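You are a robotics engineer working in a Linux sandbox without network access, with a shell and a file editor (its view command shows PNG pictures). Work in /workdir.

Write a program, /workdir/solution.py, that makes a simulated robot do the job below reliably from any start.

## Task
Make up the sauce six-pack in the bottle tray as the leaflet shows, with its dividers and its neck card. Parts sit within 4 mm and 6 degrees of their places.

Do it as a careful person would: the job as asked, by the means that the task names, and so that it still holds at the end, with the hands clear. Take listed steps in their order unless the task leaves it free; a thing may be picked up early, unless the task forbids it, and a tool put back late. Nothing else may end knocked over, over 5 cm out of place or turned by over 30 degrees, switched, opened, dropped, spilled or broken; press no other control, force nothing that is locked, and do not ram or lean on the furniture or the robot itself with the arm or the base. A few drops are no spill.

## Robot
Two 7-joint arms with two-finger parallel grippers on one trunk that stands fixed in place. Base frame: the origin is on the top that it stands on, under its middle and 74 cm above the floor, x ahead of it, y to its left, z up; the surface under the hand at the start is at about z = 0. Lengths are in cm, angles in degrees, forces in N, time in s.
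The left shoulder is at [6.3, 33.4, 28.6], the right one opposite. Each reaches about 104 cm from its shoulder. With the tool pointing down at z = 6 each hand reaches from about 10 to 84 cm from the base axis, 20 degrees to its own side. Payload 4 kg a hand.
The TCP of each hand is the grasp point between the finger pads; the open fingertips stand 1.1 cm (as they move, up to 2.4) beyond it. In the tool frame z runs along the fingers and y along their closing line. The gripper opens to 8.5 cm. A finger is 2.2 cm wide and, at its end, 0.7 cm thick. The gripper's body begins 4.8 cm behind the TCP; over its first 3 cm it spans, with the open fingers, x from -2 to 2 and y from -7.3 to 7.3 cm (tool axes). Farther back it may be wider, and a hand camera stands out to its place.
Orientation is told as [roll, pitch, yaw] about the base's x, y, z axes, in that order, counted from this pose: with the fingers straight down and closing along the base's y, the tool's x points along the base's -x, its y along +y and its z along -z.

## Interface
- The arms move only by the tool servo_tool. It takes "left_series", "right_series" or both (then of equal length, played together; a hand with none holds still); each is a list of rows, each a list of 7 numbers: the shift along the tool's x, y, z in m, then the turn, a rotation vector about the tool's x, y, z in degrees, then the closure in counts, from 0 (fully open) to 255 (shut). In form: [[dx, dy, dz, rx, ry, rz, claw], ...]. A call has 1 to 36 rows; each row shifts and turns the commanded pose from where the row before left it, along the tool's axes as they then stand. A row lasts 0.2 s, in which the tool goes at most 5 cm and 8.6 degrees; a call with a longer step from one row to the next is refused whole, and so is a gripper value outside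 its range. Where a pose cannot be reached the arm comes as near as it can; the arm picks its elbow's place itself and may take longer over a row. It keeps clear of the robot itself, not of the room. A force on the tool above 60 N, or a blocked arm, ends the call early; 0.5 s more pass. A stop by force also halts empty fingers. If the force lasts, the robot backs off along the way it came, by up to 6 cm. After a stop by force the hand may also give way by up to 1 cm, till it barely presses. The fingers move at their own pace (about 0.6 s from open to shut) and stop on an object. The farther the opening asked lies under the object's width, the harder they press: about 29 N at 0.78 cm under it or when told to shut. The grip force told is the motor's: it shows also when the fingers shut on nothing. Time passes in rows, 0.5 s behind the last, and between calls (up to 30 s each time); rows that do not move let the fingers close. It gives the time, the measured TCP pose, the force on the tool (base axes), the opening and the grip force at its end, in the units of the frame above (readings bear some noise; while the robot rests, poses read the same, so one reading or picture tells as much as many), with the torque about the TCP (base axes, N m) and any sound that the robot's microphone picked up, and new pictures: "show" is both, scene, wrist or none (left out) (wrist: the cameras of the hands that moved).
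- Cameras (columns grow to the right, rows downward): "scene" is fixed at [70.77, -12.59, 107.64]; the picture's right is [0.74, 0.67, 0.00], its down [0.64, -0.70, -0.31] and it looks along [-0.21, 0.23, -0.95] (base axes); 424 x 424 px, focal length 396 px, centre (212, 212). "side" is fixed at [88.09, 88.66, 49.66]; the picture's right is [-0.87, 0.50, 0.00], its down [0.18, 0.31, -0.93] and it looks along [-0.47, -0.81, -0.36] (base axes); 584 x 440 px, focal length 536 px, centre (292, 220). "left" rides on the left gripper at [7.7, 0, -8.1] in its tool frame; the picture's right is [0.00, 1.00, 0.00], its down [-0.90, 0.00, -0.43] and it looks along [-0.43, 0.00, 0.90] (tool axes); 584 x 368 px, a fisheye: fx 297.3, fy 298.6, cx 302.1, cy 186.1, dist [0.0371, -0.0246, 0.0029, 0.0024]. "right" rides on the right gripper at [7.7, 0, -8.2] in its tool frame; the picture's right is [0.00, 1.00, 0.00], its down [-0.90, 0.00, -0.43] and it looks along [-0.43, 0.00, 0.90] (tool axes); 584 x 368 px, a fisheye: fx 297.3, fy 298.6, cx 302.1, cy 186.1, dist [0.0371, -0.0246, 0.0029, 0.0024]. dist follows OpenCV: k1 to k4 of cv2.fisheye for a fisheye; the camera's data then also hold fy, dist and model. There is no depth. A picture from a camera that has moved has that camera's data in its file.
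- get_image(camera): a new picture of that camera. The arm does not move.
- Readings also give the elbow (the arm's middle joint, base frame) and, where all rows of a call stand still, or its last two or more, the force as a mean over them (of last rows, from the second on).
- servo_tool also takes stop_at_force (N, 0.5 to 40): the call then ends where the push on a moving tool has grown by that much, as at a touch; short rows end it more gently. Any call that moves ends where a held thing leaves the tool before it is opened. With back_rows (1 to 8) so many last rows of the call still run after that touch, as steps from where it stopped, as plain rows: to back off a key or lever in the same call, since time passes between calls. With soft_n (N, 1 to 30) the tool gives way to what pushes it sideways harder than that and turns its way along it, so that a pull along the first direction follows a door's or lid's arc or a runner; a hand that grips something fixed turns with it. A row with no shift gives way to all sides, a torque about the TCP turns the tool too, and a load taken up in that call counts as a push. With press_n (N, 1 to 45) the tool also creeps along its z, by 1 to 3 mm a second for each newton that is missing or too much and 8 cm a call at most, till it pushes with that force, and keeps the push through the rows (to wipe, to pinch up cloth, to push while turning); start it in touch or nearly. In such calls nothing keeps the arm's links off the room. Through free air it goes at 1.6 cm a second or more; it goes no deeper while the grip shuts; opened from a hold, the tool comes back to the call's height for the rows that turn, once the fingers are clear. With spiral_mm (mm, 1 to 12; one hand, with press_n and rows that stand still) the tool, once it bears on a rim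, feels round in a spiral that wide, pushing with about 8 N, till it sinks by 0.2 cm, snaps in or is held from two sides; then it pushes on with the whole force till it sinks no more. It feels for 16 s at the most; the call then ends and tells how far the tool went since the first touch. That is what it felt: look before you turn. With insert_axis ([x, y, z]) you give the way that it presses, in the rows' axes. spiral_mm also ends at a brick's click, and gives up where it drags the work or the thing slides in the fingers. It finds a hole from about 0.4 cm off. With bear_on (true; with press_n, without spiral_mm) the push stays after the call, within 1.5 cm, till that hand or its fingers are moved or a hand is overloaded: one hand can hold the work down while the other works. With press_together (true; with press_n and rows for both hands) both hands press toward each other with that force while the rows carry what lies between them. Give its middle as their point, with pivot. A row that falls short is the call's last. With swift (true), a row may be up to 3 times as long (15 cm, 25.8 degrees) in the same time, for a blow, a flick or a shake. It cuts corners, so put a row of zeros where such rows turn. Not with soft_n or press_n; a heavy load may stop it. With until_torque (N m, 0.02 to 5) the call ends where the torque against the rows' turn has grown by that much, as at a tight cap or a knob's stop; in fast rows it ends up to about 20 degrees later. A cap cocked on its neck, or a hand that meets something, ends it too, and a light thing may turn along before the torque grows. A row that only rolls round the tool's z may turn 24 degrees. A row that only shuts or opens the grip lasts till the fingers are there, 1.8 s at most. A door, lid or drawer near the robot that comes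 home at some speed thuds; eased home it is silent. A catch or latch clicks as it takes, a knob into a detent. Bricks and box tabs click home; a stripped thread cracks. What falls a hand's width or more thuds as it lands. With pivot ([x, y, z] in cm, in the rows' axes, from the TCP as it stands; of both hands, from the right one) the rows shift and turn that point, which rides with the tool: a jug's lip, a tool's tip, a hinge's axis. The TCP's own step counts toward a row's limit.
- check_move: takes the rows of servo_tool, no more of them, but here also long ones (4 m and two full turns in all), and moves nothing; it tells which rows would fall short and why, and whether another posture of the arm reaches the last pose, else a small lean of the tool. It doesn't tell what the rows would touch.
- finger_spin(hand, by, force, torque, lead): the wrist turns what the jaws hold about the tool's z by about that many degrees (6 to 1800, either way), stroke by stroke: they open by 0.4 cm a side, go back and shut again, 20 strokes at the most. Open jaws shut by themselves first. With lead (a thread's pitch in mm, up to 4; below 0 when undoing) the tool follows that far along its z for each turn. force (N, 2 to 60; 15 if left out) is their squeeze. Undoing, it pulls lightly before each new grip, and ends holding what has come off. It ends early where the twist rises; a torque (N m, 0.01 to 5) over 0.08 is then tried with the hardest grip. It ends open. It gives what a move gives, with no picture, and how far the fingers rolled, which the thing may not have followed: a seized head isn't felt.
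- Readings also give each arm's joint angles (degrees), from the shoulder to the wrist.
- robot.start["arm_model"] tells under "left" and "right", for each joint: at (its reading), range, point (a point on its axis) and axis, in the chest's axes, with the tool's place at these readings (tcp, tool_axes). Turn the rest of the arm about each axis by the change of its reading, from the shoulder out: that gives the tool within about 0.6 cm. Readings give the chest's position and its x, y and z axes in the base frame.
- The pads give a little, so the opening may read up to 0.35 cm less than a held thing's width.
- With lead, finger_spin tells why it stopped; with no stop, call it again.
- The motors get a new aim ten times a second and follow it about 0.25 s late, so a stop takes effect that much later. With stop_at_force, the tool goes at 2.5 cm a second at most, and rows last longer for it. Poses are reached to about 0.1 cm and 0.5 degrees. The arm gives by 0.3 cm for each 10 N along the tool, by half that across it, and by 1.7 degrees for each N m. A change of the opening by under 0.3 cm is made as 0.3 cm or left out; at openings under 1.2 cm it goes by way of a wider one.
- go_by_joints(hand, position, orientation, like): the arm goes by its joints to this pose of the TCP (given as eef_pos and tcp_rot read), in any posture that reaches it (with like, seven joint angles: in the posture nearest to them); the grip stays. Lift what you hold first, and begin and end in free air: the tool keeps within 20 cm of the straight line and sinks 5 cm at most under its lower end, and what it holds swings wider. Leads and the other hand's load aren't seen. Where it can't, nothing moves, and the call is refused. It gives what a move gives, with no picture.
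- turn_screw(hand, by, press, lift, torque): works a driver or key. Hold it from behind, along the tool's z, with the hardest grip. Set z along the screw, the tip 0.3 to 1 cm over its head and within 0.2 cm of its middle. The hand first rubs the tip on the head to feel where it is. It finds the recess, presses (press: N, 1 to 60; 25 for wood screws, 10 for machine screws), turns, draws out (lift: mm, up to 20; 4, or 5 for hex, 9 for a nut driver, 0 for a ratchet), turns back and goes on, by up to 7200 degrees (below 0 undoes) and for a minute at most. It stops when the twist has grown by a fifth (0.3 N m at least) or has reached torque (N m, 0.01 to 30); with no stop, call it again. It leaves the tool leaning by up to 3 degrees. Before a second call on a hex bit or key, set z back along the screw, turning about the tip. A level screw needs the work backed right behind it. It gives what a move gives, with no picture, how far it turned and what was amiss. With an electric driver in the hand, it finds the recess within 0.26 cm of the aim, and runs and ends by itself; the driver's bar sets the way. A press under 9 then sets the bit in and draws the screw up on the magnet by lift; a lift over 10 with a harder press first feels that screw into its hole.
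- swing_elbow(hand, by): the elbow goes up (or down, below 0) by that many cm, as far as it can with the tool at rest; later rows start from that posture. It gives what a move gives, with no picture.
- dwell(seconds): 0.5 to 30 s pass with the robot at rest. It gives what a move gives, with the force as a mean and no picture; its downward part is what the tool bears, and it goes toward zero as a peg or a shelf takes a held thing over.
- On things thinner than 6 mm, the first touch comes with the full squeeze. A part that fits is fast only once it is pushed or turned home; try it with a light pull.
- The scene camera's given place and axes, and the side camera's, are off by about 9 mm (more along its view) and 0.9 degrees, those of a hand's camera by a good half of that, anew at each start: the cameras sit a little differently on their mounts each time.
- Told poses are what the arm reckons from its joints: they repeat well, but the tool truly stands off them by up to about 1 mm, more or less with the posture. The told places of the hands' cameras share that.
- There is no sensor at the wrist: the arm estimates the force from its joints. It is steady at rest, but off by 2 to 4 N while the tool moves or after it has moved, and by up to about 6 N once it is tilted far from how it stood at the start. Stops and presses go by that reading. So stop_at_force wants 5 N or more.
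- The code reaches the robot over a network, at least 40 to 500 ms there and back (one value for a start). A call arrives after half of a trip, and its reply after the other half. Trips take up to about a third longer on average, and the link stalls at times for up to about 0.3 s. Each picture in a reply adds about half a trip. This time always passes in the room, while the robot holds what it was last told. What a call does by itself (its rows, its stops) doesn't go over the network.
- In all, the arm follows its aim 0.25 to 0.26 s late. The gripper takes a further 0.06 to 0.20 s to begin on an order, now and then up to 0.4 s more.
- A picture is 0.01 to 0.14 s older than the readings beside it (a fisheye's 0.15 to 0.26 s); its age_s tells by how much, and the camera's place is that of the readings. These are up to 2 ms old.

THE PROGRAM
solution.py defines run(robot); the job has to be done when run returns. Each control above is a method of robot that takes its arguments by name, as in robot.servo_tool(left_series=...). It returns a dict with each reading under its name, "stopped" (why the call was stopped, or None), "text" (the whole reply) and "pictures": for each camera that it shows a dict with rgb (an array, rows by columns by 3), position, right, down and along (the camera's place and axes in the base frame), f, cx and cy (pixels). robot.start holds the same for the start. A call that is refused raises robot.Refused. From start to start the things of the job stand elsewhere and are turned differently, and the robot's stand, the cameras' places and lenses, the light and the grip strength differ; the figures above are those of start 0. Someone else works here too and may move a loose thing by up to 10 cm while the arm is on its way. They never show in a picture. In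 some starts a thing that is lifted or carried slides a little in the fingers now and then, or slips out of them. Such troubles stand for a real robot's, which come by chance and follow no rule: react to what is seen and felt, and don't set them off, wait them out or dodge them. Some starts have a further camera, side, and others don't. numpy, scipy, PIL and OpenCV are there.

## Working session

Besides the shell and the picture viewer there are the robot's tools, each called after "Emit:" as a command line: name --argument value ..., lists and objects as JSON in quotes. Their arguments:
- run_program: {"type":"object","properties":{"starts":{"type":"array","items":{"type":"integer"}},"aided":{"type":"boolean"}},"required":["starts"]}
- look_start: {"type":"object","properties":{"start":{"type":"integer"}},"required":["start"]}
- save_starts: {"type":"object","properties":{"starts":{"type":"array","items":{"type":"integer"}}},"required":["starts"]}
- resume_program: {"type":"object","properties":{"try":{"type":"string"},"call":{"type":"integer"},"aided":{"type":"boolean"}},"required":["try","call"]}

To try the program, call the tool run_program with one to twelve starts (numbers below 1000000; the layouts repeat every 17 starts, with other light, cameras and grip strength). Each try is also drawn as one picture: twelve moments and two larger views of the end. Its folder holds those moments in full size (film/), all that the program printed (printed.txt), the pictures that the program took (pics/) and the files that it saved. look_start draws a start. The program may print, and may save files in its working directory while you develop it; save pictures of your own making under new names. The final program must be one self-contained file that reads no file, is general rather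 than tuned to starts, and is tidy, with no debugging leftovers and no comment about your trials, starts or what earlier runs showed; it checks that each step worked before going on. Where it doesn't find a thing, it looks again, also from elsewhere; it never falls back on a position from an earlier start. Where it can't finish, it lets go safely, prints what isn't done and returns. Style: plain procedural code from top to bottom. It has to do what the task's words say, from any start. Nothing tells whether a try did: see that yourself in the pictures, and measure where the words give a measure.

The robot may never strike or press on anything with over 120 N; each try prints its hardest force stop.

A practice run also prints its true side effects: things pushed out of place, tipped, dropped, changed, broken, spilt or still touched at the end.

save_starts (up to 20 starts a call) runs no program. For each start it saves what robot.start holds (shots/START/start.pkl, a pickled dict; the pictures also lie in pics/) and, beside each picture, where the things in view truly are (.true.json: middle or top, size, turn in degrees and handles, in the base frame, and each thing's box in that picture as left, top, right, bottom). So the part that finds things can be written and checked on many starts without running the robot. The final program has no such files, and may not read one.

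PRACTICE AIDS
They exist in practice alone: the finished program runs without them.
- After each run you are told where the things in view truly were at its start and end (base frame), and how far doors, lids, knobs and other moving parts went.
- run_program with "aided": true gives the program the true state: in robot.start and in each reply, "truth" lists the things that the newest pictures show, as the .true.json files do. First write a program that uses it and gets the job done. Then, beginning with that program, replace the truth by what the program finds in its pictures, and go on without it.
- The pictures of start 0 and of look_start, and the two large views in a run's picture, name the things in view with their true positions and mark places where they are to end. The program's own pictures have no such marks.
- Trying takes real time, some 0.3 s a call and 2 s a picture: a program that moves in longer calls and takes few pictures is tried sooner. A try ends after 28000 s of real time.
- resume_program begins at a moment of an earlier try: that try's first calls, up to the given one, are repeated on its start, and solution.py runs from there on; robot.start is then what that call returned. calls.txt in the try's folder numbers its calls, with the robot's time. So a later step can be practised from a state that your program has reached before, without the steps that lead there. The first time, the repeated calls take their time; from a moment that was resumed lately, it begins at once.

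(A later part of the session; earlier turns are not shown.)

```bash
cd /workdir && cat src/50_job.py | head -420
```

```text
# ---------------------------------------------------------------- taking and placing

# Where to try next when a part meets a rim: shifts along and across the pads.
FEELS = [(0, 0), (0.25, 0), (-0.25, 0), (0, 0.2), (0, -0.2), (0.5, 0), (-0.5, 0)]
# How far a part may have slid down in the fingers. A stop higher above its place than that is a rim.
SLIDE = {"long": 1.3, "short": 1.3, "card": 1.3, **dict.fromkeys(COLOURS, 2.6)}
# The fingertips reach this much deeper for a divider that they take edge to edge, so as not to pass over it.
EDGE_DIP = 0.4
IN_LINE = 0.15


def holds(job, plan):
    return abs(opening_of(job, plan["hand"]) - plan["grip"]["width"] + 0.05) < 0.2 + 0.08 * plan["grip"]["width"]


def check_hold(job, plan):
    if not holds(job, plan):
        raise Trouble(f"the {NAMES[plan['part']['kind']]} is not in the hand")


def approach(job, plan):
    """Go above a part and look at it. Returns whether all is where the plan has it."""
    part, hand = plan["part"], plan["hand"]
    before = part["pose"]
    make_way(job, hand)
    set_grip(job, hand, plan["grip"]["around"])
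    go(job, hand, plan["take"]["q"], solids_except(job))
    views = [look(job, hand)]
    if notice_moved(job, views + fixed_views(job), movables(job)):
        return False
    just_found = part.pop("just found", False)
    if not is_level(before):
        return True
    if part["kind"] in DIVIDER_HALF or not stands(part) or not refit(job, part, views, (14, 7, 3, 2)):
        views += look_aside(job, hand)
        go(job, hand, plan["take"]["q"], solids_except(job))
        part["lost"] = not refit(job, part, views, (14, 7, 3, 2)) and not just_found
    corners = outline_points(part["kind"])
    return not part["lost"] and norm(carry(part["pose"], corners) - carry(before, corners)).max() < 0.7


def take(job, plan, lift=LIFT):
    """Close the hand on a part, get it from the other hand if that holds it, and lift it straight up."""
    part, hand = plan["part"], plan["hand"]
    plan["from"] = part["pose"]
    goal = tool_at(part["pose"], plan["take"])
    if not slide_to(job, hand, backed(goal, LIFT)):
        slide_to(job, hand, backed(goal, -EDGE_DIP * (plan["grip"]["width"] == DIVIDER_HEIGHT)), stop_at_force=12)
    if norm((tool_pose(job, hand) - goal)[:3, 3]) > 0.7:
        part["lost"] = True
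        slide_to(job, hand, backed(goal, LIFT))
        raise Trouble(f"the hand met something on its way to the {NAMES[part['kind']]}")
    set_grip(job, hand, 0)
    job["held"][hand] = plan
    check_hold(job, plan)
    giver = other_hand(hand)
    if giver in job["held"]:
        set_grip(job, giver, job["held"].pop(giver)["grip"]["around"])
        slide_to(job, giver, job["aim"][giver] @ frame(z=-LIFT))
        make_way(job, hand)
    stopped = slide_to(job, hand, raised(goal, lift), 2.0)
    check_hold(job, plan)
    if stopped and tool_pose(job, hand)[2, 3] < goal[2, 3] + lift / 2:
        slide_to(job, hand, goal, stop_at_force=10)
        let_go(job, plan, part["pose"])
        part["lost"] = True
        raise Trouble(f"the {NAMES[part['kind']]} does not come free")


def aim_at_tray(job, plan):
    """The tool pose that puts the held part in its place, after a last look from above it."""
    part, hand = plan["part"], plan["hand"]
    views = [look(job, hand)]
    if notice_moved(job, views, fittings(job)):
        raise Trouble("the tray is not as it was left")
    if plan["grip"]["width"] == PLY < opening_of(job, hand):
        raise Trouble(f"the {NAMES[part['kind']]} hangs askew in the fingers")
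    tray, _, share = fitted(views, "tray", job["tray"]["pose"], doubt(0.1, 0.1, 0, 0, 0, 0.2), (4, 2))
    place = tray["pose"] @ inv(job["tray"]["pose"]) @ plan["place"] if share > 0.5 else plan["place"]
    grip = plan["grip"]["tool"]
    if part["kind"] == "card":
        tool, slid = tool_pose(job, hand), doubt(0.3, 0.1, 0.4, 0.5, 4, 0.5, about=grip)
        card, _, share = fitted(scenes(job, views, part), "card", tool @ inv(grip), slid, (14, 7, 3, 2))
        grip = inv(card["pose"]) @ tool if share > 0.5 else grip
    return place @ plan["put"]["turn"] @ grip


def lower(job, plan, goal, feels):
    """Bring the held part down to a tool pose. Where it meets a rim, lift it a little and try beside that.

    Returns whether it got down.
    """
    hand = plan["hand"]
    height = LIFT
    for along, across in feels:
        side = goal[:3, 1]
        beside = frame(*(along * np.cross(side, (0, 0, 1)) + across * side)) @ goal
        slide_to(job, hand, backed(beside, height), 1.0)
        slide_to(job, hand, beside, stop_at_force=10)
        check_hold(job, plan)
        height = tool_pose(job, hand)[2, 3] - goal[2, 3]
        if height < SLIDE[plan["part"]["kind"]]:
            return True
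        height += 0.8
        slide_to(job, hand, backed(beside, height))
    return False


def let_go(job, plan, pose):
    hand = plan["hand"]
    set_grip(job, hand, plan["grip"]["release"])
    del job["held"][hand]
    plan["part"]["pose"] = pose
    slide_to(job, hand, backed(job["aim"][hand], LIFT))


def sits_right(job, part, hand):
    """Whether the hand's camera shows a part that was just put into the tray."""
    views = look_aside(job, hand) if part["kind"] in DIVIDER_HALF else []
    support, against = evidence(scenes(job, views or [look(job, hand)], part), part)
    return support > 1 and against < 0.5 + 0.3 * support


def transfer(job, plan):
    """Take a part and bring it where the plan wants it: to the tray, to a free spot or to the other hand."""
    part, hand, onward = plan["part"], plan["hand"], plan["onward"]
    take(job, plan)
    go(job, hand, plan["put"]["q"], solids_except(job, part), **burden(plan))
    check_hold(job, plan)
    if onward:
        part["pose"] = plan["place"]
        set_grip(job, onward["hand"], onward["grip"]["around"])
        go(job, onward["hand"], onward["take"]["q"], solids_except(job))
        check_hold(job, plan)
        transfer(job, onward)
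        return
    final = is_seated(job, {**part, "pose": plan["place"]})
    goal = aim_at_tray(job, plan) if final else tool_at(plan["place"], plan["put"])
    if not lower(job, plan, goal, FEELS if final else FEELS[:1]):
        slide_to(job, hand, backed(goal, LIFT))
        raise Trouble(f"the {NAMES[part['kind']]} does not go down into its place")
    let_go(job, plan, plan["place"])
    part["lost"] = final and not sits_right(job, part, hand)


def drag(job, plan):
    """Slide a fallen part with the fingertips, which bear on it or on the table unless they pass over the rack."""
    part, hand, hovers = plan["part"], plan["hand"], plan["grip"].get("hovers")
    job["drags"] -= 1
    goal = tool_at(drag_frame(part), plan["take"])
    slide_to(job, hand, backed(goal, LIFT))
    slide_to(job, hand, backed(goal, 0 if hovers else -1), 1.0, stop_at_force=6)
    if tool_pose(job, hand)[2, 3] < goal[2, 3] + 0.7:
        touch = {"stop_at_force": 10} if hovers else {"press_n": 8}
        slide_to(job, hand, frame(*plan["shift"]) @ job["aim"][hand], 0.4, **touch)
        part["pose"] = dragged(job, part, plan["shift"])
    slide_to(job, hand, backed(job["aim"][hand], LIFT))
    part["lost"] = True


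def views_of_pack(job, count):
    return look_round(job, job["busy"], centre_of(job["tray"]) + (0, 0, 7), (24, 30, 36), count, solids_except(job))


def stray_bottle(job):
    """The bottle that stands farthest out of line with the others, its place and how far it is off."""
    seated = [(thing, place) for kind, place in places(job) for thing in job["things"]
              if kind in COLOURS and sits_at(thing, kind, place)]
    seen = [{**thing, "pose": place} for thing, place in seated]
    fit(scenes(job, views_of_pack(job, 3)), seen, [doubt(0.2, 0.2, 0, 0, 0, 0)] * len(seen), (6, 3, 2, 2))
    offsets = np.array([thing["pose"][:3, 3] - place[:3, 3] for thing, (_, place) in zip(seen, seated)])
    offsets -= offsets.mean(0)
    worst = np.argmax(norm(offsets))
    return *seated[worst], offsets[worst]


def even_out(job):
    """Shift the most stray bottle, as the neck card only sinks fully on bottles in line. Returns whether they were."""
    bottle, place, offset = stray_bottle(job)
    ways = sum(ways_to_take(job, bottle).values(), []) if norm(offset) > IN_LINE else []
    if not ways:
        return True
    way = min(ways, key=lambda way: way["cost"] + (way["hand"] != job["busy"])
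              + 25 * abs(tool_at(bottle["pose"], way)[:3, 1] @ offset))
    plan = {"part": bottle, "hand": way["hand"], "grip": way["grip"], "take": way, "place": place}
    if approach(job, plan):
        take(job, plan, 0.4)
        goal = frame(*-offset) @ tool_at(bottle["pose"], way)
        slide_to(job, plan["hand"], backed(goal, 0.4))
        slide_to(job, plan["hand"], goal)
        let_go(job, plan, place)
    return False


def put_aside(job, plan):
    """Set a held part down on a free spot, or else where it came from."""
    part, hand = plan["part"], plan["hand"]
    spots = [spot @ frame(yaw=yaw) for spot in free_spots(job, part) for yaw in (0, 60, 120)]
    ways = ((way, spot) for spot in spots for way in options(job, hand, part, spot, [plan["grip"]], "release"))
    way, pose = min(itertools.islice(ways, 40), key=lambda entry: entry[0]["cost"],
                    default=(plan["take"], plan["from"]))
    make_way(job, hand)
    go(job, hand, way["q"], solids_except(job, part), burden(plan)["load"])
    lower(job, plan, tool_at(pose, way), FEELS[:1])
    let_go(job, plan, pose)


def rise_clear(job, hand):
    """Raise an empty hand until it is above everything near it."""
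    room = surroundings(job, hand, opening_of(job, hand), solids_except(job))
    q, goal = joints(job, hand)[None], job["aim"][hand]
    for _ in range(15):
        higher, reached = track(room["arm"], q, raised(goal, 2)[None])
        gap = ball_room(room["solids"], placed_balls(goal[None], room["balls"]))[0]
        if gap > 2 or not reached[0] or joint_room(room["arm"], higher).min() < 0.03:
            break
        q, goal = higher, raised(goal, 2)
    slide_to(job, hand, goal)


def free_hands(job):
    """After trouble: open the hands that have lost their part, and set down what is still held."""
    job["reading"] = job["robot"].dwell(seconds=0.5)
    for hand, plan in sorted(job["held"].items(), key=lambda entry: holds(job, entry[1])):
        if holds(job, plan):
            put_aside(job, plan)
        else:
            plan["part"]["pose"] = tool_pose(job, hand) @ inv(plan["grip"]["tool"])
            del job["held"][hand]
            set_grip(job, hand, plan["grip"]["around"])
            slide_to(job, hand, backed(job["aim"][hand], 4))
        plan["part"]["lost"] = True


def check_tray(job):
    """Look again at a tray that seemed gone, as a fallen part may have hidden it."""
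    job["tray"]["lost"] = is_gone(job, job["tray"], views_of_pack(job, 3))
    if job["tray"]["lost"]:
        raise Trouble("the tray is out of its frame")


def pack_is_whole(job):
    """Look the finished pack over. Parts that are not in their places are marked as lost."""
    in_sight = [thing for thing in job["things"] if thing["kind"] in ("tray", *COLOURS, "card")]
    return not notice_moved(job, views_of_pack(job, 2), in_sight)


def work_on(job):
    """Do the next thing that needs doing. Returns whether the pack is finished."""
    lost = [thing for thing in job["things"] if thing["lost"] and thing is not job["tray"]]
    if job["held"]:
        free_hands(job)
    elif lost or job["tray"]["lost"]:
        for hand in HANDS:
            rise_clear(job, hand)
        if lost:
            find_again(job, lost[0])
        else:
            check_tray(job)
    elif job["evenings"] and [kind for kind, _ in open_steps(job)] == ["card"]:
        job["evenings"] -= 1
        if even_out(job):
            job["evenings"] = 0
    elif open_steps(job):
        plan = plan_step(job, *open_steps(job)[0])
        if approach(job, plan):
            (transfer if plan["put"] else drag)(job, plan)
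    else:
        return pack_is_whole(job)
    return False


def make_up(job):
    """Work until the pack is finished, or until the same step has gone wrong too often."""
    troubles = []
    for _ in range(150):
        try:
            if work_on(job):
                return
        except Trouble as trouble:
            print(f"Trouble: {trouble}.")
            troubles.append((len(open_steps(job)), str(trouble)))
            if troubles.count(troubles[-1]) > (8 if job["held"] else 2):
                break


def withdraw(job):
    """Leave both hands empty and out of the way."""
    for hand in HANDS:
        if hand in job["held"]:
            slide_to(job, hand, raised(job["aim"][hand], -job["aim"][hand][2, 3]), stop_at_force=8)
            let_go(job, job["held"][hand], job["held"][hand]["from"])
        rise_clear(job, hand)
    try:
        for hand in HANDS:
            make_way(job, hand)
    except Trouble as trouble:
        print(f"Trouble: {trouble}.")


def run(robot):
    start = robot.start
    job = {"robot": robot, "reading": start, "arms": {hand: arm_model(start, hand) for hand in HANDS},
           "claw": dict.fromkeys(HANDS, 0), "mounts": {}, "things": [], "busy": None, "held": {},
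           "evenings": 5, "drags": 15}
    job["fixed"] = fixed_solids(job["arms"])
    job["aim"] = {hand: tool_pose(job, hand) for hand in HANDS}
    try:
        survey(job)
    except Trouble as trouble:
        print(f"Nothing is done: {trouble}.")
        return
    make_up(job)
    withdraw(job)
    left = ["tray"] * bool(job["tray"]["lost"]) + [NAMES[kind] for kind, _ in open_steps(job)]
    print("Not in place: " + ", ".join(left) + "." if left else "The six-pack is made up.")
```

```bash
cd /workdir && cat src/10_base.py src/15_shapes.py && grep -n "Refused" src/*.py
```

```text
"""Make up the sauce six-pack: dividers, bottles and neck card, in the leaflet's order.

Lengths are in cm. A pose is a 4 x 4 matrix in the base frame. The frame of a part has its
origin in the middle of its foot, x along its length and z up.
"""
import functools
import itertools
import time
import warnings

import cv2
import numpy as np
from numpy.lib.stride_tricks import sliding_window_view
from scipy.ndimage import uniform_filter
from scipy.spatial import ConvexHull
from scipy.spatial.transform import Rotation

warnings.filterwarnings("ignore", "Gimbal lock")

# ---------------------------------------------------------------- the parts

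PITCH = 5.3
PLY = 0.3
TRAY = (8.1, 5.45, 5.2)
TRAY_FRAME = (10.1, 7.45, 0.6)
TRAY_FLOOR = 0.3
RACK = (4.0, 5.6, 2.0)
RACK_GROOVES = (-4, 0, 4)
RACK_FLOOR = 0.6
DIVIDER_HEIGHT = 5.8
DIVIDER_HALF = {"long": 8.6, "short": 5.95}
BOTTLE_HEIGHT = 12.9
BOTTLE_RADIUS = 2.3
BOTTLE_SHOULDER = 7.4
CAP_RADIUS = 1.3
NECK_CARD = (7.8, 5.15, 6.4)
NECK_CARD_SEAT = 9.3
COLOURS = ("green", "red", "yellow")
NAMES = {"tray": "tray", "rack": "divider rack", "leaflet": "leaflet", "long": "long divider", "short": "short divider",
         "card": "neck card", **{colour: colour + " bottle" for colour in COLOURS}}

# The leaflet's steps: the part, and its place in the tray (x, y, z, yaw).
STEPS = [
    ("long", (0, 0, TRAY_FLOOR, 0)),
    ("short", (-PITCH / 2, 0, TRAY_FLOOR, 90)),
    ("short", (PITCH / 2, 0, TRAY_FLOOR, 90)),
    ("green", (0, PITCH / 2, TRAY_FLOOR, 0)),
    ("green", (0, -PITCH / 2, TRAY_FLOOR, 0)),
    ("red", (PITCH, PITCH / 2, TRAY_FLOOR, 0)),
    ("red", (-PITCH, -PITCH / 2, TRAY_FLOOR, 0)),
    ("yellow", (-PITCH, PITCH / 2, TRAY_FLOOR, 0)),
    ("yellow", (PITCH, -PITCH / 2, TRAY_FLOOR, 0)),
    ("card", (0, 0, NECK_CARD_SEAT, 0)),
]

HANDS = ("left", "right")
OPEN = 8.5
PICTURE_AGE = 0.3


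class Trouble(Exception):
    """A step that did not work."""


# ---------------------------------------------------------------- poses

def frame(x=0.0, y=0.0, z=0.0, yaw=0.0, pitch=0.0, roll=0.0):
    T = np.eye(4)
    T[:3, :3] = Rotation.from_euler("xyz", [roll, pitch, yaw], degrees=True).as_matrix()
    T[:3, 3] = x, y, z
    return T


DOWN = frame(pitch=180)
inv = np.linalg.inv


def nudge(v):
    """The pose of a shift v[:3] and a rotation vector v[3:] in degrees."""
    T = np.eye(4)
    T[:3, :3] = cv2.Rodrigues(np.radians(np.asarray(v[3:6], float)))[0]
    T[:3, 3] = v[:3]
    return T


def twist(T):
    """The inverse of nudge."""
    return np.r_[T[:3, 3], Rotation.from_matrix(T[:3, :3]).as_rotvec(degrees=True)]


def carry(T, points):
    return np.asarray(points, float) @ T[:3, :3].T + T[:3, 3]


def raised(T, height):
    T = np.array(T)
    T[..., 2, 3] += height
    return T


def yaw_of(T):
    return np.degrees(np.arctan2(T[1, 0], T[0, 0]))


def lean_of(T):
    return np.degrees(np.arccos(np.clip(T[..., 2, 2], -1, 1)))


def norm(v):
    return np.sqrt(np.sum(np.square(v), axis=-1))


def upright(T, z):
    """The same pose, standing straight at a height."""
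    return frame(T[0, 3], T[1, 3], z, yaw_of(T))


# ---------------------------------------------------------------- shapes

def slab(*sections):
    """The corners of a convex piece, from its level sections (half length, half width, height)."""
    return np.array([(a * x, b * y, z) for x, y, z in sections for a in (-1, 1) for b in (-1, 1)], float)


def lathe(*sections):
    """Points on a convex round piece, from its sections (radius, height)."""
    return np.array([(r * np.cos(a), r * np.sin(a), z) for r, z in sections for a in np.radians(range(0, 360, 15))])


def block(x, y, z):
    return slab((x, y, 0), (x, y, z))


def divider_shape(half):
    body = half - 0.9
    return [slab((body - 0.4, 0.15, 0), (body, 0.15, 0.8), (body, 0.15, 3.2)),
            slab((half, 0.15, 3.1), (half, 0.15, DIVIDER_HEIGHT))]


# Each kind of thing as a camera sees it: a union of convex pieces, less its holes.
BOTTLE = [lathe((2.15, 0), (2.23, 0.4), (2.23, 7.7), (1.85, 8.4), (1.06, 9.7)), lathe((1.06, 9), (1.06, 11.5)),
          lathe((1.25, 11.25), (1.25, BOTTLE_HEIGHT))]
LEAFLET_BOARD = frame(0, -9.63, 0, roll=-29.7)
SHAPES = {"tray": [block(*TRAY_FRAME), block(*TRAY)],
          "rack": [block(*RACK)],
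          "leaflet": [carry(LEAFLET_BOARD, block(21.2, 0.15, 30.6)), block(21.2, 9.63, 0.2)],
          "card": [block(*NECK_CARD[:2], 0.3), slab((5, 0.15, 0.3), (4.5, 0.15, 5.6), (3.7, 0.15, NECK_CARD[2]))],
          **{kind: divider_shape(half) for kind, half in DIVIDER_HALF.items()},
          **{colour: BOTTLE for colour in COLOURS}}
HOLES = {"card": [lathe((1.55, 0.15)) + (x, y, 0) for x in (-PITCH, 0, PITCH) for y in (-PITCH / 2, PITCH / 2)]}
HOLE_CENTRES = np.array([hole.mean(0) for hole in HOLES["card"]])
TRAY_WALLS = ([block(TRAY[0], 0.15, TRAY[2]) + (0, s * (TRAY[1] - 0.15), 0) for s in (-1, 1)]
              + [block(0.15, *TRAY[1:]) + (s * (TRAY[0] - 0.15), 0, 0) for s in (-1, 1)])


@functools.lru_cache(None)
def faces_of(kind):
    """The convex pieces of a thing, each with the planes of its faces."""
    pieces = [SHAPES[kind][0], *TRAY_WALLS] if kind == "tray" else SHAPES[kind]
    return [(piece, np.unique(ConvexHull(piece).equations.round(4), axis=0)) for piece in pieces]


def middle_of(kind):
    corners = np.concatenate(SHAPES[kind])
    return (corners.min(0) + corners.max(0)) / 2


def centre_of(thing):
    return carry(thing["pose"], middle_of(thing["kind"]))
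src/20_arm.py:359:    except job["robot"].Refused:
```

```bash
cd /workdir && cat src/20_arm.py
```

```text
# ---------------------------------------------------------------- kinematics

def arm_model(start, hand):
    """Joint axes and tool pose of an arm that stands straight up."""
    told = start["arm_model"][hand]
    chest = np.eye(4)
    chest[:3, :3] = np.array(start["chest axes"]).T
    chest[:3, 3] = start["chest position"]
    tool = np.eye(4)
    tool[:3, :3] = Rotation.from_matrix(np.array(told["tool_axes"]).T).as_matrix()
    tool[:3, 3] = told["tcp"]
    axes = np.array(told["axis"]) @ chest[:3, :3].T
    arm = {"point": carry(chest, told["point"]), "axis": axes / norm(axes)[:, None], "tool": chest @ tool}
    tools, points, axes = forward(arm, -np.radians(told["at"])[None])
    return {"point": points[0], "axis": axes[0], "tool": tools[0], "range": np.radians(told["range"])}


def turns(axis, angles):
    K = np.cross(np.eye(3), axis)
    return np.eye(3) + np.sin(angles)[:, None, None] * K + (1 - np.cos(angles))[:, None, None] * (K @ K)


def forward(arm, q):
    """Tool poses, joint points and joint axes for rows of joint angles."""
    T = np.tile(np.eye(4), (len(q), 1, 1))
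    step = T.copy()
    points, axes = [], []
    for point, axis, angles in zip(arm["point"], arm["axis"], q.T):
        points.append(T[:, :3, :3] @ point + T[:, :3, 3])
        axes.append(T[:, :3, :3] @ axis)
        step[:, :3, :3] = turns(axis, angles)
        step[:, :3, 3] = point - step[:, :3, :3] @ point
        T = T @ step
    return T @ arm["tool"], np.stack(points, 1), np.stack(axes, 1)


def track(arm, q, goals, rounds=4):
    """The least change of the joints that brings the tool to the goals, and whether it does."""
    for _ in range(rounds + 1):
        T, points, axes = forward(arm, q)
        turn = 0.5 * np.cross(T[:, :3, :3], goals[:, :3, :3], axis=1).sum(2)
        miss = np.c_[(goals[:, :3, 3] - T[:, :3, 3]) / 30, turn]
        J = np.concatenate([np.cross(axes, T[:, None, :3, 3] - points) / 30, axes], 2)
        change = J @ np.linalg.solve(J.transpose(0, 2, 1) @ J + 1e-4 * np.eye(6), miss[..., None])
        q = q + np.clip(change[..., 0], -0.4, 0.4)
    return q, norm(miss) < 2e-3


def postures(arm, goals, swivels=(0, -30, 30, -60, 60)):
    """Elbow-up postures for tool poses: the joint angles and the index of each one's goal."""
    index, swivel, flip = (np.array(v) for v in zip(*itertools.product(range(len(goals)), swivels, (1, -1))))
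    goals = np.asarray(goals)[index]
    height = arm["point"][:, 2]
    upper, fore, hand = height[3] - height[1], height[5] - height[3], arm["tool"][2, 3] - height[5]
    wrist = goals[:, :3, 3] - hand * goals[:, :3, 2] - [*arm["point"][0, :2], height[1]]
    a = np.zeros((len(index), 7))
    a[:, 2] = np.radians(swivel)
    a[:, 3] = np.arccos(np.clip((norm(wrist) ** 2 - upper ** 2 - fore ** 2) / (2 * upper * fore), -1, 0.99))
    out, up = fore * np.sin(a[:, 3]), upper + fore * np.cos(a[:, 3])
    ahead, aside = out * np.cos(a[:, 2]), out * np.sin(a[:, 2])
    a[:, 1] = np.arccos(np.clip(wrist[:, 2] / np.hypot(ahead, up), -1, 1)) - np.arctan2(ahead, up)
    a[:, 0] = np.arctan2(wrist[:, 1], wrist[:, 0]) - np.arctan2(aside, ahead * np.cos(a[:, 1]) + up * np.sin(a[:, 1]))
    signs = np.sign(arm["axis"].sum(1))
    M = (forward(arm, a * signs)[0][:, :3, :3] @ arm["tool"][:3, :3].T).transpose(0, 2, 1)
    M = M @ goals[:, :3, :3] @ arm["tool"][:3, :3].T
    a[:, 4] = np.arctan2(flip * M[:, 1, 2], flip * M[:, 0, 2])
    a[:, 5] = flip * np.arccos(np.clip(M[:, 2, 2], -1, 1))
    a[:, 6] = np.arctan2(flip * M[:, 2, 1], -flip * M[:, 2, 0])
    q, reached = track(arm, a * signs, goals)
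    q = (q + np.pi) % (2 * np.pi) - np.pi
    good = reached & (joint_room(arm, q).min(1) > np.radians(2)) & (np.abs(q[:, 4]) < np.radians(125))
    return q[good], index[good]


def joint_room(arm, q):
    return np.minimum(q - arm["range"][:, 0], arm["range"][:, 1] - q)


# ---------------------------------------------------------------- clearance

def finger_reach(opening):
    """How far the fingertips stand beyond the TCP."""
    return 2.3 - 1.2 * (opening / OPEN) ** 2.5


def hand_balls(opening):
    """Balls (x, y, z, radius) that fill the hand, in the tool frame."""
    tip, half = finger_reach(opening), opening / 2
    balls = [(0, 0, -11.5, 4.1), (0, 0, -16, 4.1), (0, 0, -21, 4.2), (0, 0, -26, 4.5), (0, 0, -31, 5.4),
             (5.3, 0, -11, 2.0), (-4.2, 0, -10, 2.4)]
    for s in (-1, 1):
        balls += [(0, 2 * s, -7.2, 2.6), (7.9, s, -9.8, 2.2), (6, 2.6 * s, -15.2, 2.7),
                  (0, s * (half + 1.7), tip - 5.1, 1.65), (0, s * (4.8 + 0.1 * opening), -6.2 - 0.2 * opening, 1.7),
                  (0, s * (3.3 + 0.3 * opening), -4.5 - 0.15 * opening, 1.6)]
        for x in (-0.55, 0.55):
            balls += [(x, s * (half + 0.35), tip - 0.5, 0.55), (x, s * (half + 0.65), tip - 1.5, 0.65),
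                      (x, s * (half + 0.65), tip - 2.9, 0.7)]
    return np.array(balls)


def link_balls(points):
    """Balls along the upper arm and the forearm, for rows of joint points."""
    balls = [np.c_[points[:, a] + share * (points[:, b] - points[:, a]), np.full(len(points), radius)]
             for a, b, share, radius in [(1, 3, 0, 6.8), (1, 3, 0.2, 6.8), (1, 3, 0.4, 5.5), (1, 3, 0.6, 5.0),
                                         (1, 3, 0.8, 6.3), (1, 3, 1, 6.8), (3, 5, 0.25, 6.0), (3, 5, 0.5, 4.5),
                                         (3, 5, 0.75, 4.5)]]
    return np.stack(balls, 1)


def solid(T, x, y, z, radius=0.0):
    """A box over the ranges x, y and z of the frame T, grown sideways by a radius."""
    low, high = np.array([x, y, z], float).T
    return inv(T @ frame(*(low + high) / 2))[:3], (high - low) / 2, radius


def fixed_solids(arms):
    """The camera mast and the two arm bases."""
    solids = [solid(frame(), (0, 0), (0, 0), (0, 9), 5.6), solid(frame(), (-9, 4), (0, 0), (8, 12.5), 4.0),
              solid(frame(-0.5, 0, 11, pitch=-12.5), (0, 0), (0, 0), (0, 63), 3.5),
              solid(frame(-13, 0, 80), (-3, 3), (-7, 7), (-9, 9), 5.0)]
    for arm in arms.values():
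        solids.append(solid(frame(*arm["point"][0, :2]), (-2, 0), (0, 0), (0, 26), 5.2))
    return solids


def distance_to(solids, points, table=True):
    """The distance from each point to the nearest solid, or to the table."""
    nearest = points[..., 2] + (0 if table else np.inf)
    for into, half, radius in solids:
        d = np.abs(points @ into[:, :3].T + into[:, 3]) - half
        side = np.hypot(np.maximum(d[..., 0], 0), np.maximum(d[..., 1], 0)) - radius
        side += np.minimum(np.maximum(d[..., 0], d[..., 1]), 0)
        gap = np.hypot(np.maximum(side, 0), np.maximum(d[..., 2], 0)) + np.minimum(np.maximum(side, d[..., 2]), 0)
        nearest = np.minimum(nearest, gap)
    return nearest


def ball_room(solids, balls):
    """The least gap between a set of balls and the solids or the table, for rows of them."""
    return (distance_to(solids, balls[..., :3]) - balls[..., 3]).min(1)


def ball_gap(a, b):
    """The least gap between two sets of balls, for rows of them."""
    squares = norm(a[..., :, None, :3]) ** 2 + norm(b[..., None, :, :3]) ** 2
    apart = np.sqrt(np.abs(squares - 2 * a[..., :3] @ np.swapaxes(b[..., :3], -1, -2)))
    return (apart - a[..., :, None, 3] - b[..., None, :, 3]).min((1, 2))


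def placed_balls(tools, balls):
    centres = balls[:, :3] @ tools[:, :3, :3].transpose(0, 2, 1) + tools[:, None, :3, 3]
    return np.concatenate([centres, np.broadcast_to(balls[:, 3:], (len(tools), len(balls), 1))], 2)


def surroundings(job, hand, opening, solids, load=None, other=None):
    """What a move of one arm has to keep apart: its hand and load, the solids and the other arm.

    other is the posture of the other arm, if that is not its present one.
    """
    q = joints(job, other_hand(hand)) if other is None else other
    tool, points, _ = forward(job["arms"][other_hand(hand)], q[None])
    balls = hand_balls(opening)
    if load is not None:
        balls = np.r_[balls, np.c_[load, np.full(len(load), 0.2)]]
    return {"arm": job["arms"][hand], "balls": balls, "solids": solids + job["fixed"],
            "other": np.r_[link_balls(points)[0], placed_balls(tool, hand_balls(OPEN))[0]]}


def gaps_of(room, q):
    """The least gaps between the arm and the solids, itself and the other arm, for rows of joint angles."""
    if len(q) > 300:
        return np.concatenate([gaps_of(room, half) for half in np.array_split(q, 2)])
    tools, points, _ = forward(room["arm"], q)
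    hand, links = placed_balls(tools, room["balls"]), link_balls(points)
    return np.c_[ball_room(room["solids"], np.concatenate([hand, links[:, 2:]], 1)),
                 ball_gap(hand, links[:, :4]) - 0.5,
                 ball_gap(np.concatenate([hand, links], 1), room["other"]) - 1.0]


def clearance(room, q):
    return gaps_of(room, q).min(1)


def other_hand(hand):
    return HANDS[1 - HANDS.index(hand)]


# ---------------------------------------------------------------- planning

def strain(arm, q):
    """How awkward postures are: near joint limits, with a straight wrist or with the elbow swung out."""
    near_limit = np.maximum(1 - joint_room(arm, q) / np.radians([25, 15, 25, 10, 25, 10, 20]), 0)
    straight = np.maximum(1 - np.abs(q[:, [5, 3]]) / np.radians([20, 35]), 0)
    return 3 * (near_limit ** 2).sum(1) + 2 * (straight ** 2).sum(1) + 0.7 * q[:, 2] ** 2 + 0.15 * q[:, 4] ** 2


def backed(tools, distance):
    """Tool poses moved out of their grips: upward where the fingers close sideways, else back along them."""
    tools = np.array(tools)
    tools[..., :3, 3] += distance * np.where(np.abs(tools[..., 2, 1:2]) < 0.1, (0, 0, 1), -tools[..., :3, 2])
    return tools


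def strokes(room, goals, height, least=0.1):
    """Postures from which the tool can go in a straight line of some length into one of the goals.

    Returns the joint angles at the top of each stroke, the index of its goal and its cost.
    """
    arm, goals = room["arm"], np.asarray(goals)
    free = np.flatnonzero(ball_room(room["solids"], placed_balls(goals, room["balls"])) > least)
    if not len(free):
        return np.zeros((0, 7)), free, np.zeros(0)
    q, index = postures(arm, goals[free])
    index = free[index]
    cost = np.zeros(len(q))
    steps = int(np.ceil(height / 3))
    for step in range(steps + 1):
        if not len(q):
            break
        before = q
        q, good = track(arm, q, backed(goals[index], height * step / max(steps, 1)), 2)
        gap = clearance(room, q)
        swing = np.abs(q - before).max(1)
        good &= (gap > least) & (joint_room(arm, q).min(1) > np.radians(2)) & (swing < np.radians(20))
        cost = np.maximum(cost, strain(arm, q) + 8 * swing ** 2 + 2 * np.maximum(1 - gap / 2.5, 0) ** 2)
        q, index, cost = q[good], index[good], cost[good]
    return q, index, cost


def travel(a, b):
    """A measure of the time between postures."""
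    return np.abs(a - b).max(-1) + 0.2 * norm((a - b)[..., :6])


def between(a, b, step=2.0):
    change = np.degrees(np.abs(b - a)) * [1, 1, 1, 1, 0.6, 0.6, 0.25]
    return np.linspace(a, b, int(change.max() / step) + 2)


def postures_near(room, start, goal, spread, random):
    """Free postures above and beside the straight line between two, the handiest first."""
    arm, count = room["arm"], 150
    q = start + random.choice([0, 0, 0.25, 0.5, 0.75, 1, 1], (count, 1)) * (goal - start)
    tools = forward(arm, q)[0]
    tools[:, :3, 3] += spread * np.c_[random.normal(0, 8, (count, 2)), random.uniform(0, 20, count)]
    q = np.clip(track(arm, q, tools, 6)[0], arm["range"][:, 0] + 0.1, arm["range"][:, 1] - 0.1)
    q = q[clearance(room, q) > 1.5]
    return list(q[np.argsort(travel(start, q) + travel(q, goal) + forward(arm, q)[0][:, 2, 3] / 40)][:60])


def route(room, start, goal, keep=None):
    """Postures to go through, in straight lines of the joints, without touching anything.

    keep is a direction in the tool frame that has to stay roughly upright on the way.
    """
    arm = room["arm"]
    ends = np.array([start, goal])
    end_gaps = gaps_of(room, ends)
    end_tools = forward(arm, ends)[0]

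    def passable(a, b):
        q = between(a, b)
        tools = forward(arm, q)[0]
        if keep is not None and (tools[:, 2, :3] @ keep).min() < np.cos(np.radians(30)):
            return False
        away = norm(tools[:, None, :3, 3] - end_tools[:, :3, 3])
        needed = np.minimum((end_gaps - 0.3 + 0.1 * away[..., None]).min(1), 1.5)
        return bool(np.all(gaps_of(room, q) > needed))

    def reach(ways, via, branching):
        """Add a way to a posture: straight from the end where the ways begin, or branching off the nearest ones."""
        if not any(way[-1] is via for way in ways):
            stems = sorted(ways[1:], key=lambda way: travel(way[-1], via))[:2] if branching else ways[:1]
            ways += itertools.islice((way + [via] for way in stems if passable(way[-1], via)), 1)
        return next((way for way in ways if way[-1] is via), None)

    if passable(start, goal):
        return [goal]
    random = np.random.default_rng(0)
    from_start, from_goal = [[start]], [[goal]]
    for spread in (0.3, 0.6, 1.0, 1.5, 2.0, 2.5):
        for branching, via in itertools.product((False, True), postures_near(room, start, goal, spread, random)):
            first, last = reach(from_start, via, branching), reach(from_goal, via, branching)
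            if first and last:
                return first[1:] + last[-2::-1]
    return None


# ---------------------------------------------------------------- moving

def joints(job, hand):
    return np.radians(job["reading"][hand + "_joint angles"])


def tool_pose(job, hand):
    roll, pitch, yaw = job["reading"][hand + "_tcp_rot"]
    return frame(*job["reading"][hand + "_eef_pos"], yaw, pitch, roll) @ DOWN


def opening_of(job, hand):
    return job["reading"][hand + "_opening"]


def rows_to(job, hand, goal, step):
    """Rows of servo_tool from the commanded pose straight to the goal."""
    T = job["aim"][hand]
    shift = goal[:3, 3] - T[:3, 3]
    turn = twist(inv(T) @ goal)[3:]
    count = int(max(norm(shift) / step, norm(turn) / (2 * step))) + 1
    rows = []
    for _ in range(count):
        move = np.r_[T[:3, :3].T @ shift, turn] / count
        rows.append([*(move[:3] / 100).tolist(), *move[3:].tolist(), job["claw"][hand]])
        T = T @ nudge(move)
    return rows


def slide_to(job, hand, goal, step=3.0, **options):
    """Move the tool in a straight line. Returns why it stopped early, or None."""
    rows = rows_to(job, hand, goal, step)
    for first in range(0, len(rows), 36):
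        job["reading"] = job["robot"].servo_tool(**{hand + "_series": rows[first:first + 36]}, show="none", **options)
        stopped = job["reading"]["stopped"]
        if stopped:
            break
    now = tool_pose(job, hand)
    miss = twist(inv(goal) @ now)
    if not stopped and (norm(miss[:3]) > 0.6 or norm(miss[3:]) > 2.5):
        stopped = "fell short"
    job["aim"][hand] = now if stopped else goal
    return stopped


def set_grip(job, hand, opening):
    job["claw"][hand] = int(round(255 * (1 - opening / OPEN)))
    job["reading"] = job["robot"].servo_tool(**{hand + "_series": [[0] * 6 + [job["claw"][hand]]]}, show="none")
    if job["reading"]["stopped"]:
        job["aim"][hand] = tool_pose(job, hand)


def legs_of(arm, a, b):
    """Cut a line of the joints so that the tool stays close to a straight line on each leg."""
    path = forward(arm, np.linspace(a, b, 15))[0][:, :3, 3]
    bow = norm(path - np.linspace(path[0], path[-1], 15)).max()
    if bow < 14 and path[:, 2].min() > min(path[0, 2], path[-1, 2]) - 3:
        return [b]
    return legs_of(arm, a, (a + b) / 2) + legs_of(arm, (a + b) / 2, b)


def swing_to(job, hand, q):
    """One move by the joints. Returns why it did not arrive, or None."""
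    goal = forward(job["arms"][hand], q[None])[0][0]
    angles = Rotation.from_matrix((goal @ DOWN)[:3, :3]).as_euler("xyz", degrees=True)
    try:
        job["reading"] = job["robot"].go_by_joints(hand=hand, position=goal[:3, 3].tolist(),
                                                   orientation=angles.tolist(), like=np.degrees(q).tolist())
    except job["robot"].Refused:
        return "refused"
    stopped = job["reading"]["stopped"]
    job["aim"][hand] = tool_pose(job, hand) if stopped else goal
    if not stopped and np.abs(joints(job, hand) - q).max() > np.radians(25):
        return "another posture"
    return stopped


def follow(job, hand, way):
    """Go through the postures of a route, halving a move that is refused. Returns why it did not arrive, or None."""
    for via in way:
        ahead = legs_of(job["arms"][hand], joints(job, hand), via)
        while ahead:
            stopped = swing_to(job, hand, ahead[0])
            if stopped == "refused" and np.abs(ahead[0] - joints(job, hand)).max() > np.radians(10):
                ahead.insert(0, (joints(job, hand) + ahead[0]) / 2)
            elif stopped:
                return stopped
            else:
                del ahead[0]
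    return None


def rest_posture(job, hand):
    """The arm turned out to its own side with the hand high, clear of the work and of the other arm."""
    arm = job["arms"][hand]
    q = np.radians([0, -10, 0, 85, 0, 100, 0.0])
    q[0] = np.radians(105) * np.sign(arm["point"][0, 1]) * np.sign(arm["axis"][0, 2])
    q[6] = np.clip(joints(job, hand)[6], -2.5, 2.5)
    return q
```

```bash
cd /workdir && cat src/45_find.py
```

```text
# ---------------------------------------------------------------- finding things

SURVEYS = [{"left": [(52, 48), (15, 52)], "right": [(50, 12), (20, 12), (50, -25), (18, -25)]},
           {"right": [(35, -50), (65, -5), (-3, -17)], "left": [(35, 30), (65, 28), (-3, 17), (30, 68)]}]
UNSURVEYED = [solid(frame(), (-200, 200), (-200, 200), (0, 28))]
IN_RACK = doubt(1, 0.2, 0, 3, 0, 0.7)
IN_TRAY = doubt(0.15, 0.15, 0, 0, 0, 0.5)
UPSIDE_DOWN = frame(z=DIVIDER_HEIGHT, roll=180)


def is_level(T):
    return min(lean_of(T), abs(lean_of(T) - 90)) < 0.1


def loose_doubt(kind, T):
    return doubt(0.7, 0.7, 0.7, 6, 6, 6, about=inv(T) @ frame(*carry(T, middle_of(kind))))


def doubt_of(kind, T):
    """How a thing at a pose may be off: only along what it rests on where it is level, else in any way."""
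    if kind in DIVIDER_HALF and lean_of(T) < 0.1:
        return doubt(1, 0.5, 0, 3, 0, 2)
    if is_level(T):
        return doubt(2, 2, 0, 0, 0, 10, about=inv(T) @ frame(*carry(T, middle_of(kind))))
    return loose_doubt(kind, T)


def scenes(job, views, *left_out):
    """The views, set against all things whose places are known."""
    things = [thing for thing in job["things"] if not thing["lost"] and not any(thing is t for t in left_out)]
    return [in_scene(view, things, job["edge"]) for view in views]


def fitted(views, kind, pose, spread=None, reaches=(18, 12, 7, 4, 2)):
    """A thing fitted to the pictures from a rough pose, with the count and share of its outline that agrees."""
    thing = {"kind": kind, "pose": pose, "lost": False}
    fit(views, [thing], [doubt_of(kind, pose) if spread is None else spread], reaches)
    return thing, *agreement(views, thing)


def straightened(T):
    """A divider that leans a little is taken as upright: under its top or, if it plainly leans, over its foot."""
    anchor = carry(T, (0, 0, DIVIDER_HEIGHT - 1.1 if lean_of(T) < 4 else 0))
    return frame(*anchor[:2], T[2, 3], yaw_of(T)) if lean_of(T) < 10 and abs(T[2, 0]) < 0.03 else T


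def fixed_cameras(job):
    return [camera for camera in job["mounts"] if camera not in HANDS]


def fixed_views(job):
    return [look(job, camera) for camera in fixed_cameras(job)]


def survey_views(job, targets):
    """Views from high above the table, ending with both arms at rest."""
    views = []
    for hand in targets:
        for x, y in targets[hand]:
            views += look_round(job, hand, (x, y, 0), (52,), 1, UNSURVEYED, leans=(10, 0, -10, 20))
        go(job, hand, rest_posture(job, hand), UNSURVEYED)
    return views + fixed_views(job)


def vacant(job, space):
    """The columns of a space that are over the table and hold no known thing."""
    spots = space["cells"][:, :, 0] + (0, 0, 0.3)
    corners = [np.concatenate(SHAPES[thing["kind"]]) for thing in job["things"]]
    taken = [solid(thing["pose"], *zip(c.min(0), c.max(0))) for thing, c in zip(job["things"], corners)]
    return (inside_edge(job["edge"], spots) > 0) & (distance_to(taken + job["fixed"], spots, table=False) > 0.5)


def find_standing(job, views, space, kind, count, least):
    """Add the things of a kind that stand on the table. Returns whether there are enough of them."""
    yaws = [0] if kind in COLOURS else range(0, 180, 6)
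    found = search(space, kind, [frame(yaw=yaw) for yaw in yaws], count, vacant(job, space))
    fits = [fitted(views, kind, pose) for score, pose in found if score > least]
    things = [thing for thing, agreeing, _ in fits if agreeing > 10]
    job["things"] += things
    return len(things) == count


def find_leaflet(job, views, space):
    """The leaflet's stand looks much the same from behind, so several guesses are tried on its edges."""
    guesses, allowed = [], vacant(job, space)
    for first in range(0, 360, 30):
        guesses += search(space, "leaflet", [frame(yaw=first + yaw) for yaw in range(0, 30, 6)], 2, allowed)
    facing = [(score, pose) for score, pose in guesses if carry(inv(pose), job["tray"]["pose"][:3, 3])[1] < 0]
    fits = [fitted(views, "leaflet", pose, doubt(4, 4, 0, 0, 0, 10), (24, 12, 5, 2))
            for _, pose in sorted(facing, key=lambda guess: -guess[0])[:6]]
    fits = [entry for entry in fits if entry[1] > 40 and entry[2] > 0.5]
    if fits:
        job["things"].append(max(fits, key=lambda entry: entry[1])[0])
    return bool(fits)


def grooves(job):
    return [job["rack"]["pose"] @ frame(0, y, RACK_FLOOR) for y in RACK_GROOVES]


def find_dividers(job, views):
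    """Tell which groove of the rack holds the long divider."""
    fits = [{kind: fitted(views, kind, groove, IN_RACK, (4, 2)) for kind in DIVIDER_HALF} for groove in grooves(job)]
    longest = max(fits, key=lambda groove: np.prod(groove["long"][1:]) - np.prod(groove["short"][1:]))
    found = [groove["long" if groove is longest else "short"] for groove in fits]
    job["things"] += [{**thing, "pose": upright(thing["pose"], RACK_FLOOR)} for thing, _, _ in found]
    return all(share > 0.3 for _, _, share in found)


def find_things(job, views):
    """List what stands on the table. Returns the kinds of things that are missing."""
    job["things"] = []
    job["edge"] = table_edge_in(views)
    if not find_standing(job, views, tally(scenes(job, views), ROOM[0], (*ROOM[1][:2], 9)), "tray", 1, 0.35):
        return ["tray"]
    job["tray"] = job["things"][-1]
    job["tray_views"] = list(views)
    fit_cameras(job, (14, 8, 4, 2))
    space = tally(scenes(job, views, job["tray"]), *ROOM)
    missing = [] if find_leaflet(job, views, space) else ["leaflet"]
    missing += [] if find_standing(job, views, space, "card", 1, 0.4) else ["card"]
    against_the_rest = scenes(job, views)
    missing += [colour for colour in COLOURS if not find_standing(job, against_the_rest, space, colour, 2, 0.22)]
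    if not find_standing(job, views, space, "rack", 1, 0.13):
        return missing + ["rack"]
    job["rack"] = job["things"][-1]
    return missing + ([] if find_dividers(job, views) else ["short"])


def fit_cameras(job, reaches):
    """Find out how the cameras sit on their mounts, from all views of the tray."""
    tray = job["tray"]
    fit(job["tray_views"], [tray], [doubt_of("tray", tray["pose"])], reaches, list(job["mounts"].values()))


def fit_fixed_camera(job, camera, views):
    """Fit a fixed camera anew to all things, as it may see little of the tray. If it won't fit, it is left out."""
    mount, things = job["mounts"][camera], job["things"]
    latest = [view for view in views if view["mount"] is mount][-1:]
    mount[:] = 0
    fit(latest, things, [doubt(0, 0, 0, 0, 0, 0)] * len(things), (28, 20, 12, 7, 4, 2), [mount])
    support, against = np.sum([evidence(scenes(job, latest, thing), thing) for thing in things], 0)
    if against > 0.05 * support:
        del job["mounts"][camera]


def survey(job):
    """Look over the table until everything is found, then at the tray from close by with each hand."""
    views = [view_of(job, camera, picture) for camera, picture in job["robot"].start["pictures"].items()]
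    for hand in HANDS:
        if job["aim"][hand][2, 3] < 33:
            slide_to(job, hand, raised(job["aim"][hand], 33 - job["aim"][hand][2, 3]))
    for targets in SURVEYS:
        views += survey_views(job, targets)
        missing = find_things(job, views)
        if not missing:
            break
    if missing:
        raise Trouble("not found: " + ", ".join(NAMES[kind] for kind in missing))
    for hand in sorted(HANDS, key=lambda hand: -norm(job["arms"][hand]["point"][0] - centre_of(job["rack"]))):
        make_way(job, hand)
        job["tray_views"] += look_round(job, hand, centre_of(job["tray"]), (26, 32, 40), 4, solids_except(job))
    fit_cameras(job, (8, 4, 2, 2))
    if agreement(job["tray_views"], job["tray"])[1] < 0.5:
        raise Trouble("the tray does not look as it should")
    for camera in fixed_cameras(job):
        fit_fixed_camera(job, camera, views)


# ---------------------------------------------------------------- finding things again

def is_gone(job, thing, views):
    """Whether pictures show the background where a thing should be. In the tray a divider is partly as brown as it."""
    support, against = evidence(scenes(job, views, thing), thing)
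    against /= 1 + thing.get("false alarms", 0)
    if thing["kind"] in DIVIDER_HALF and is_seated(job, thing):
        return against > 6 + 2 * support
    return against > (5 if thing["kind"] in DIVIDER_HALF else 2) + (0.03 if thing["kind"] == "tray" else 0.4) * support


def movables(job):
    return loose_parts(job) + [thing for thing in job["things"] if thing["kind"] == "leaflet"]


def fittings(job):
    """The tray and, until bottles hide them, the dividers in it."""
    seated = [thing for thing in job["things"] if is_seated(job, thing)]
    return [job["tray"]] + (seated if all(thing["kind"] in DIVIDER_HALF for thing in seated) else [])


def notice_moved(job, views, things):
    """Mark those of some things as lost that are gone from their places. Returns whether anything is lost."""
    for thing in things:
        thing["lost"] = thing["lost"] or is_gone(job, thing, views)
    return any(thing["lost"] for thing in job["things"])


def merit(views, thing, share, penalty=3):
    """How well a fitted thing, with that share of its outline on edges, accounts for what is unexplained."""
    support, against = evidence(views, thing)
    return (support - penalty * against) * (1 + share)


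def likelihood_of_rest(job, thing, T):
    """Near 1 for a pose in which a thing rests on the table or on others, less where it floats or is sunk into them."""
    if thing["kind"] == "leaflet":
        return 1
    solids = solids_except(job, thing, *[other for other in job["things"] if other["lost"]])
    gap = distance_to(solids, carry(T, outline_points(thing["kind"]))).min()
    return 1 / (1 + max(abs(gap) - 0.4, 0) ** 2)


def refit(job, thing, views, reaches):
    """Bring a thing's pose up to date. Returns whether its outline is there.

    Dividers and neck card look much the same when moved along their length, so several such places are tried.
    """
    views, kind = scenes(job, views, thing), thing["kind"]
    shifts = sorted(np.linspace(-PITCH, PITCH, 9), key=abs) if kind in (*DIVIDER_HALF, "card") else [0]
    fits = [fitted(views, kind, thing["pose"] @ frame(x), reaches=reaches) for x in shifts]
    found, agreeing, share = max(fits, key=lambda entry: merit(views, entry[0], entry[2]))
    if agreeing < 12 or share < 0.45 or likelihood_of_rest(job, thing, found["pose"]) < 0.7:
        return False
    thing["pose"] = straightened(found["pose"]) if kind in DIVIDER_HALF else found["pose"]
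    return True


def refit_all(job, views, left_out=None):
    for thing in movables(job):
        if thing is not left_out and not thing["lost"] and not is_gone(job, thing, views):
            refit(job, thing, views, (8, 4, 2))


def guesses_for(job, thing, space):
    """Poses in which a lost thing may be, each with its doubt and its credit."""
    kind = thing["kind"]
    seats = [place for other, place in places(job) if other == kind or {kind, other} <= set(COLOURS)]
    guesses = [(place, IN_TRAY, 1.0) for place in seats]
    families = [[frame(yaw=yaw) for yaw in range(0, 1 if kind in COLOURS else 360, 6)]]
    if kind in COLOURS or kind in DIVIDER_HALF:
        families.append([lying(kind, yaw) for yaw in range(0, 360, 6)])
    if kind in DIVIDER_HALF:
        guesses += [(groove @ frame(x), IN_RACK, 1.0) for groove in grooves(job) for x in (0, -2.5, 2.5)]
        families += [raised(rests, RACK[2]) for rests in families]
    level = [pose for rests in families for _, pose in search(space, kind, rests, 2)]
    free = [] if kind == "leaflet" else [pose for seed in range(3) for _, pose in search_freely(space, kind, seed)]
    if kind in DIVIDER_HALF:
        level += [pose @ UPSIDE_DOWN for pose in level if lean_of(pose) > 1]
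        free += [pose @ UPSIDE_DOWN for pose in free] + level
    return (guesses + [(pose, doubt_of(kind, pose), 0.97) for pose in level]
            + [(pose, loose_doubt(kind, pose), 0.88) for pose in free])


def appraised(job, thing, views, pose, spread, credit):
    """A guess fitted to the views, and how much of what is unexplained in them it accounts for."""
    kind = thing["kind"]
    if evidence(views, {"kind": kind, "pose": pose})[0] < 3:
        return 0, pose
    found, agreeing, share = fitted(views, kind, pose, spread, (12, 7, 4, 2))
    shaded = kind in DIVIDER_HALF and spread is IN_TRAY
    if agreeing <= 15 or share < (0.25 if shaded else 0.4):
        return 0, pose
    if spread is not IN_TRAY:
        credit *= likelihood_of_rest(job, thing, found["pose"])
    return credit * merit(views, found, share, 1.5 if shaded else 3), found["pose"]


def locate(job, thing, views, low, high):
    """Search a box for a lost thing, by what the known things leave unexplained. Returns whether it is found."""
    kind, views = thing["kind"], scenes(job, views)
    fits = [appraised(job, thing, views, *guess) for guess in guesses_for(job, thing, tally(views, low, high))]
    for _ in range(2):
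        fits.sort(key=lambda entry: -entry[0])
        fits += [appraised(job, thing, views, pose, loose_doubt(kind, pose), 0.88)
                 for _, pose in fits[:5] if lean_of(pose) > 10 and not is_level(pose)]
    worth, pose = max(fits, key=lambda entry: entry[0], default=(0, None))
    if worth > 8:
        thing.update(lost=False, pose=straightened(pose) if kind in DIVIDER_HALF else pose)
    return worth > 8


def views_near(job, target):
    """Views of a spot from all sides, by the working hand or else by the other."""
    views = []
    for hand in (job["busy"], other_hand(job["busy"])):
        if len(views) < 3:
            make_way(job, hand)
            views += look_round(job, hand, target, (38, 46), 4, solids_except(job), leans=(-12, 0, 15))
    return views + fixed_views(job)


def find_again(job, thing):
    """Look for a lost thing near its last place, then all over the table, and see what it has pushed."""
    last_place = centre_of(thing)
    near = last_place * (1, 1, 0)
    views = views_near(job, near + (0, 0, 3))
    refit_all(job, views)
    notice_moved(job, views, movables(job) + fittings(job))
    reach = 40 if thing["kind"] == "leaflet" else 28
    if not locate(job, thing, views, near - (reach, reach, 0), near + (reach, reach, reach)):
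        go(job, job["busy"], rest_posture(job, job["busy"]), solids_except(job))
        views += survey_views(job, SURVEYS[0])
        notice_moved(job, views, movables(job))
        if not locate(job, thing, views, *ROOM):
            raise Trouble(f"the {NAMES[thing['kind']]} is not to be found")
    refit_all(job, views, thing)
    thing["just found"] = True
    thing["false alarms"] = thing.get("false alarms", 0) + 1 if norm(centre_of(thing) - last_place) < 1 else 0
```

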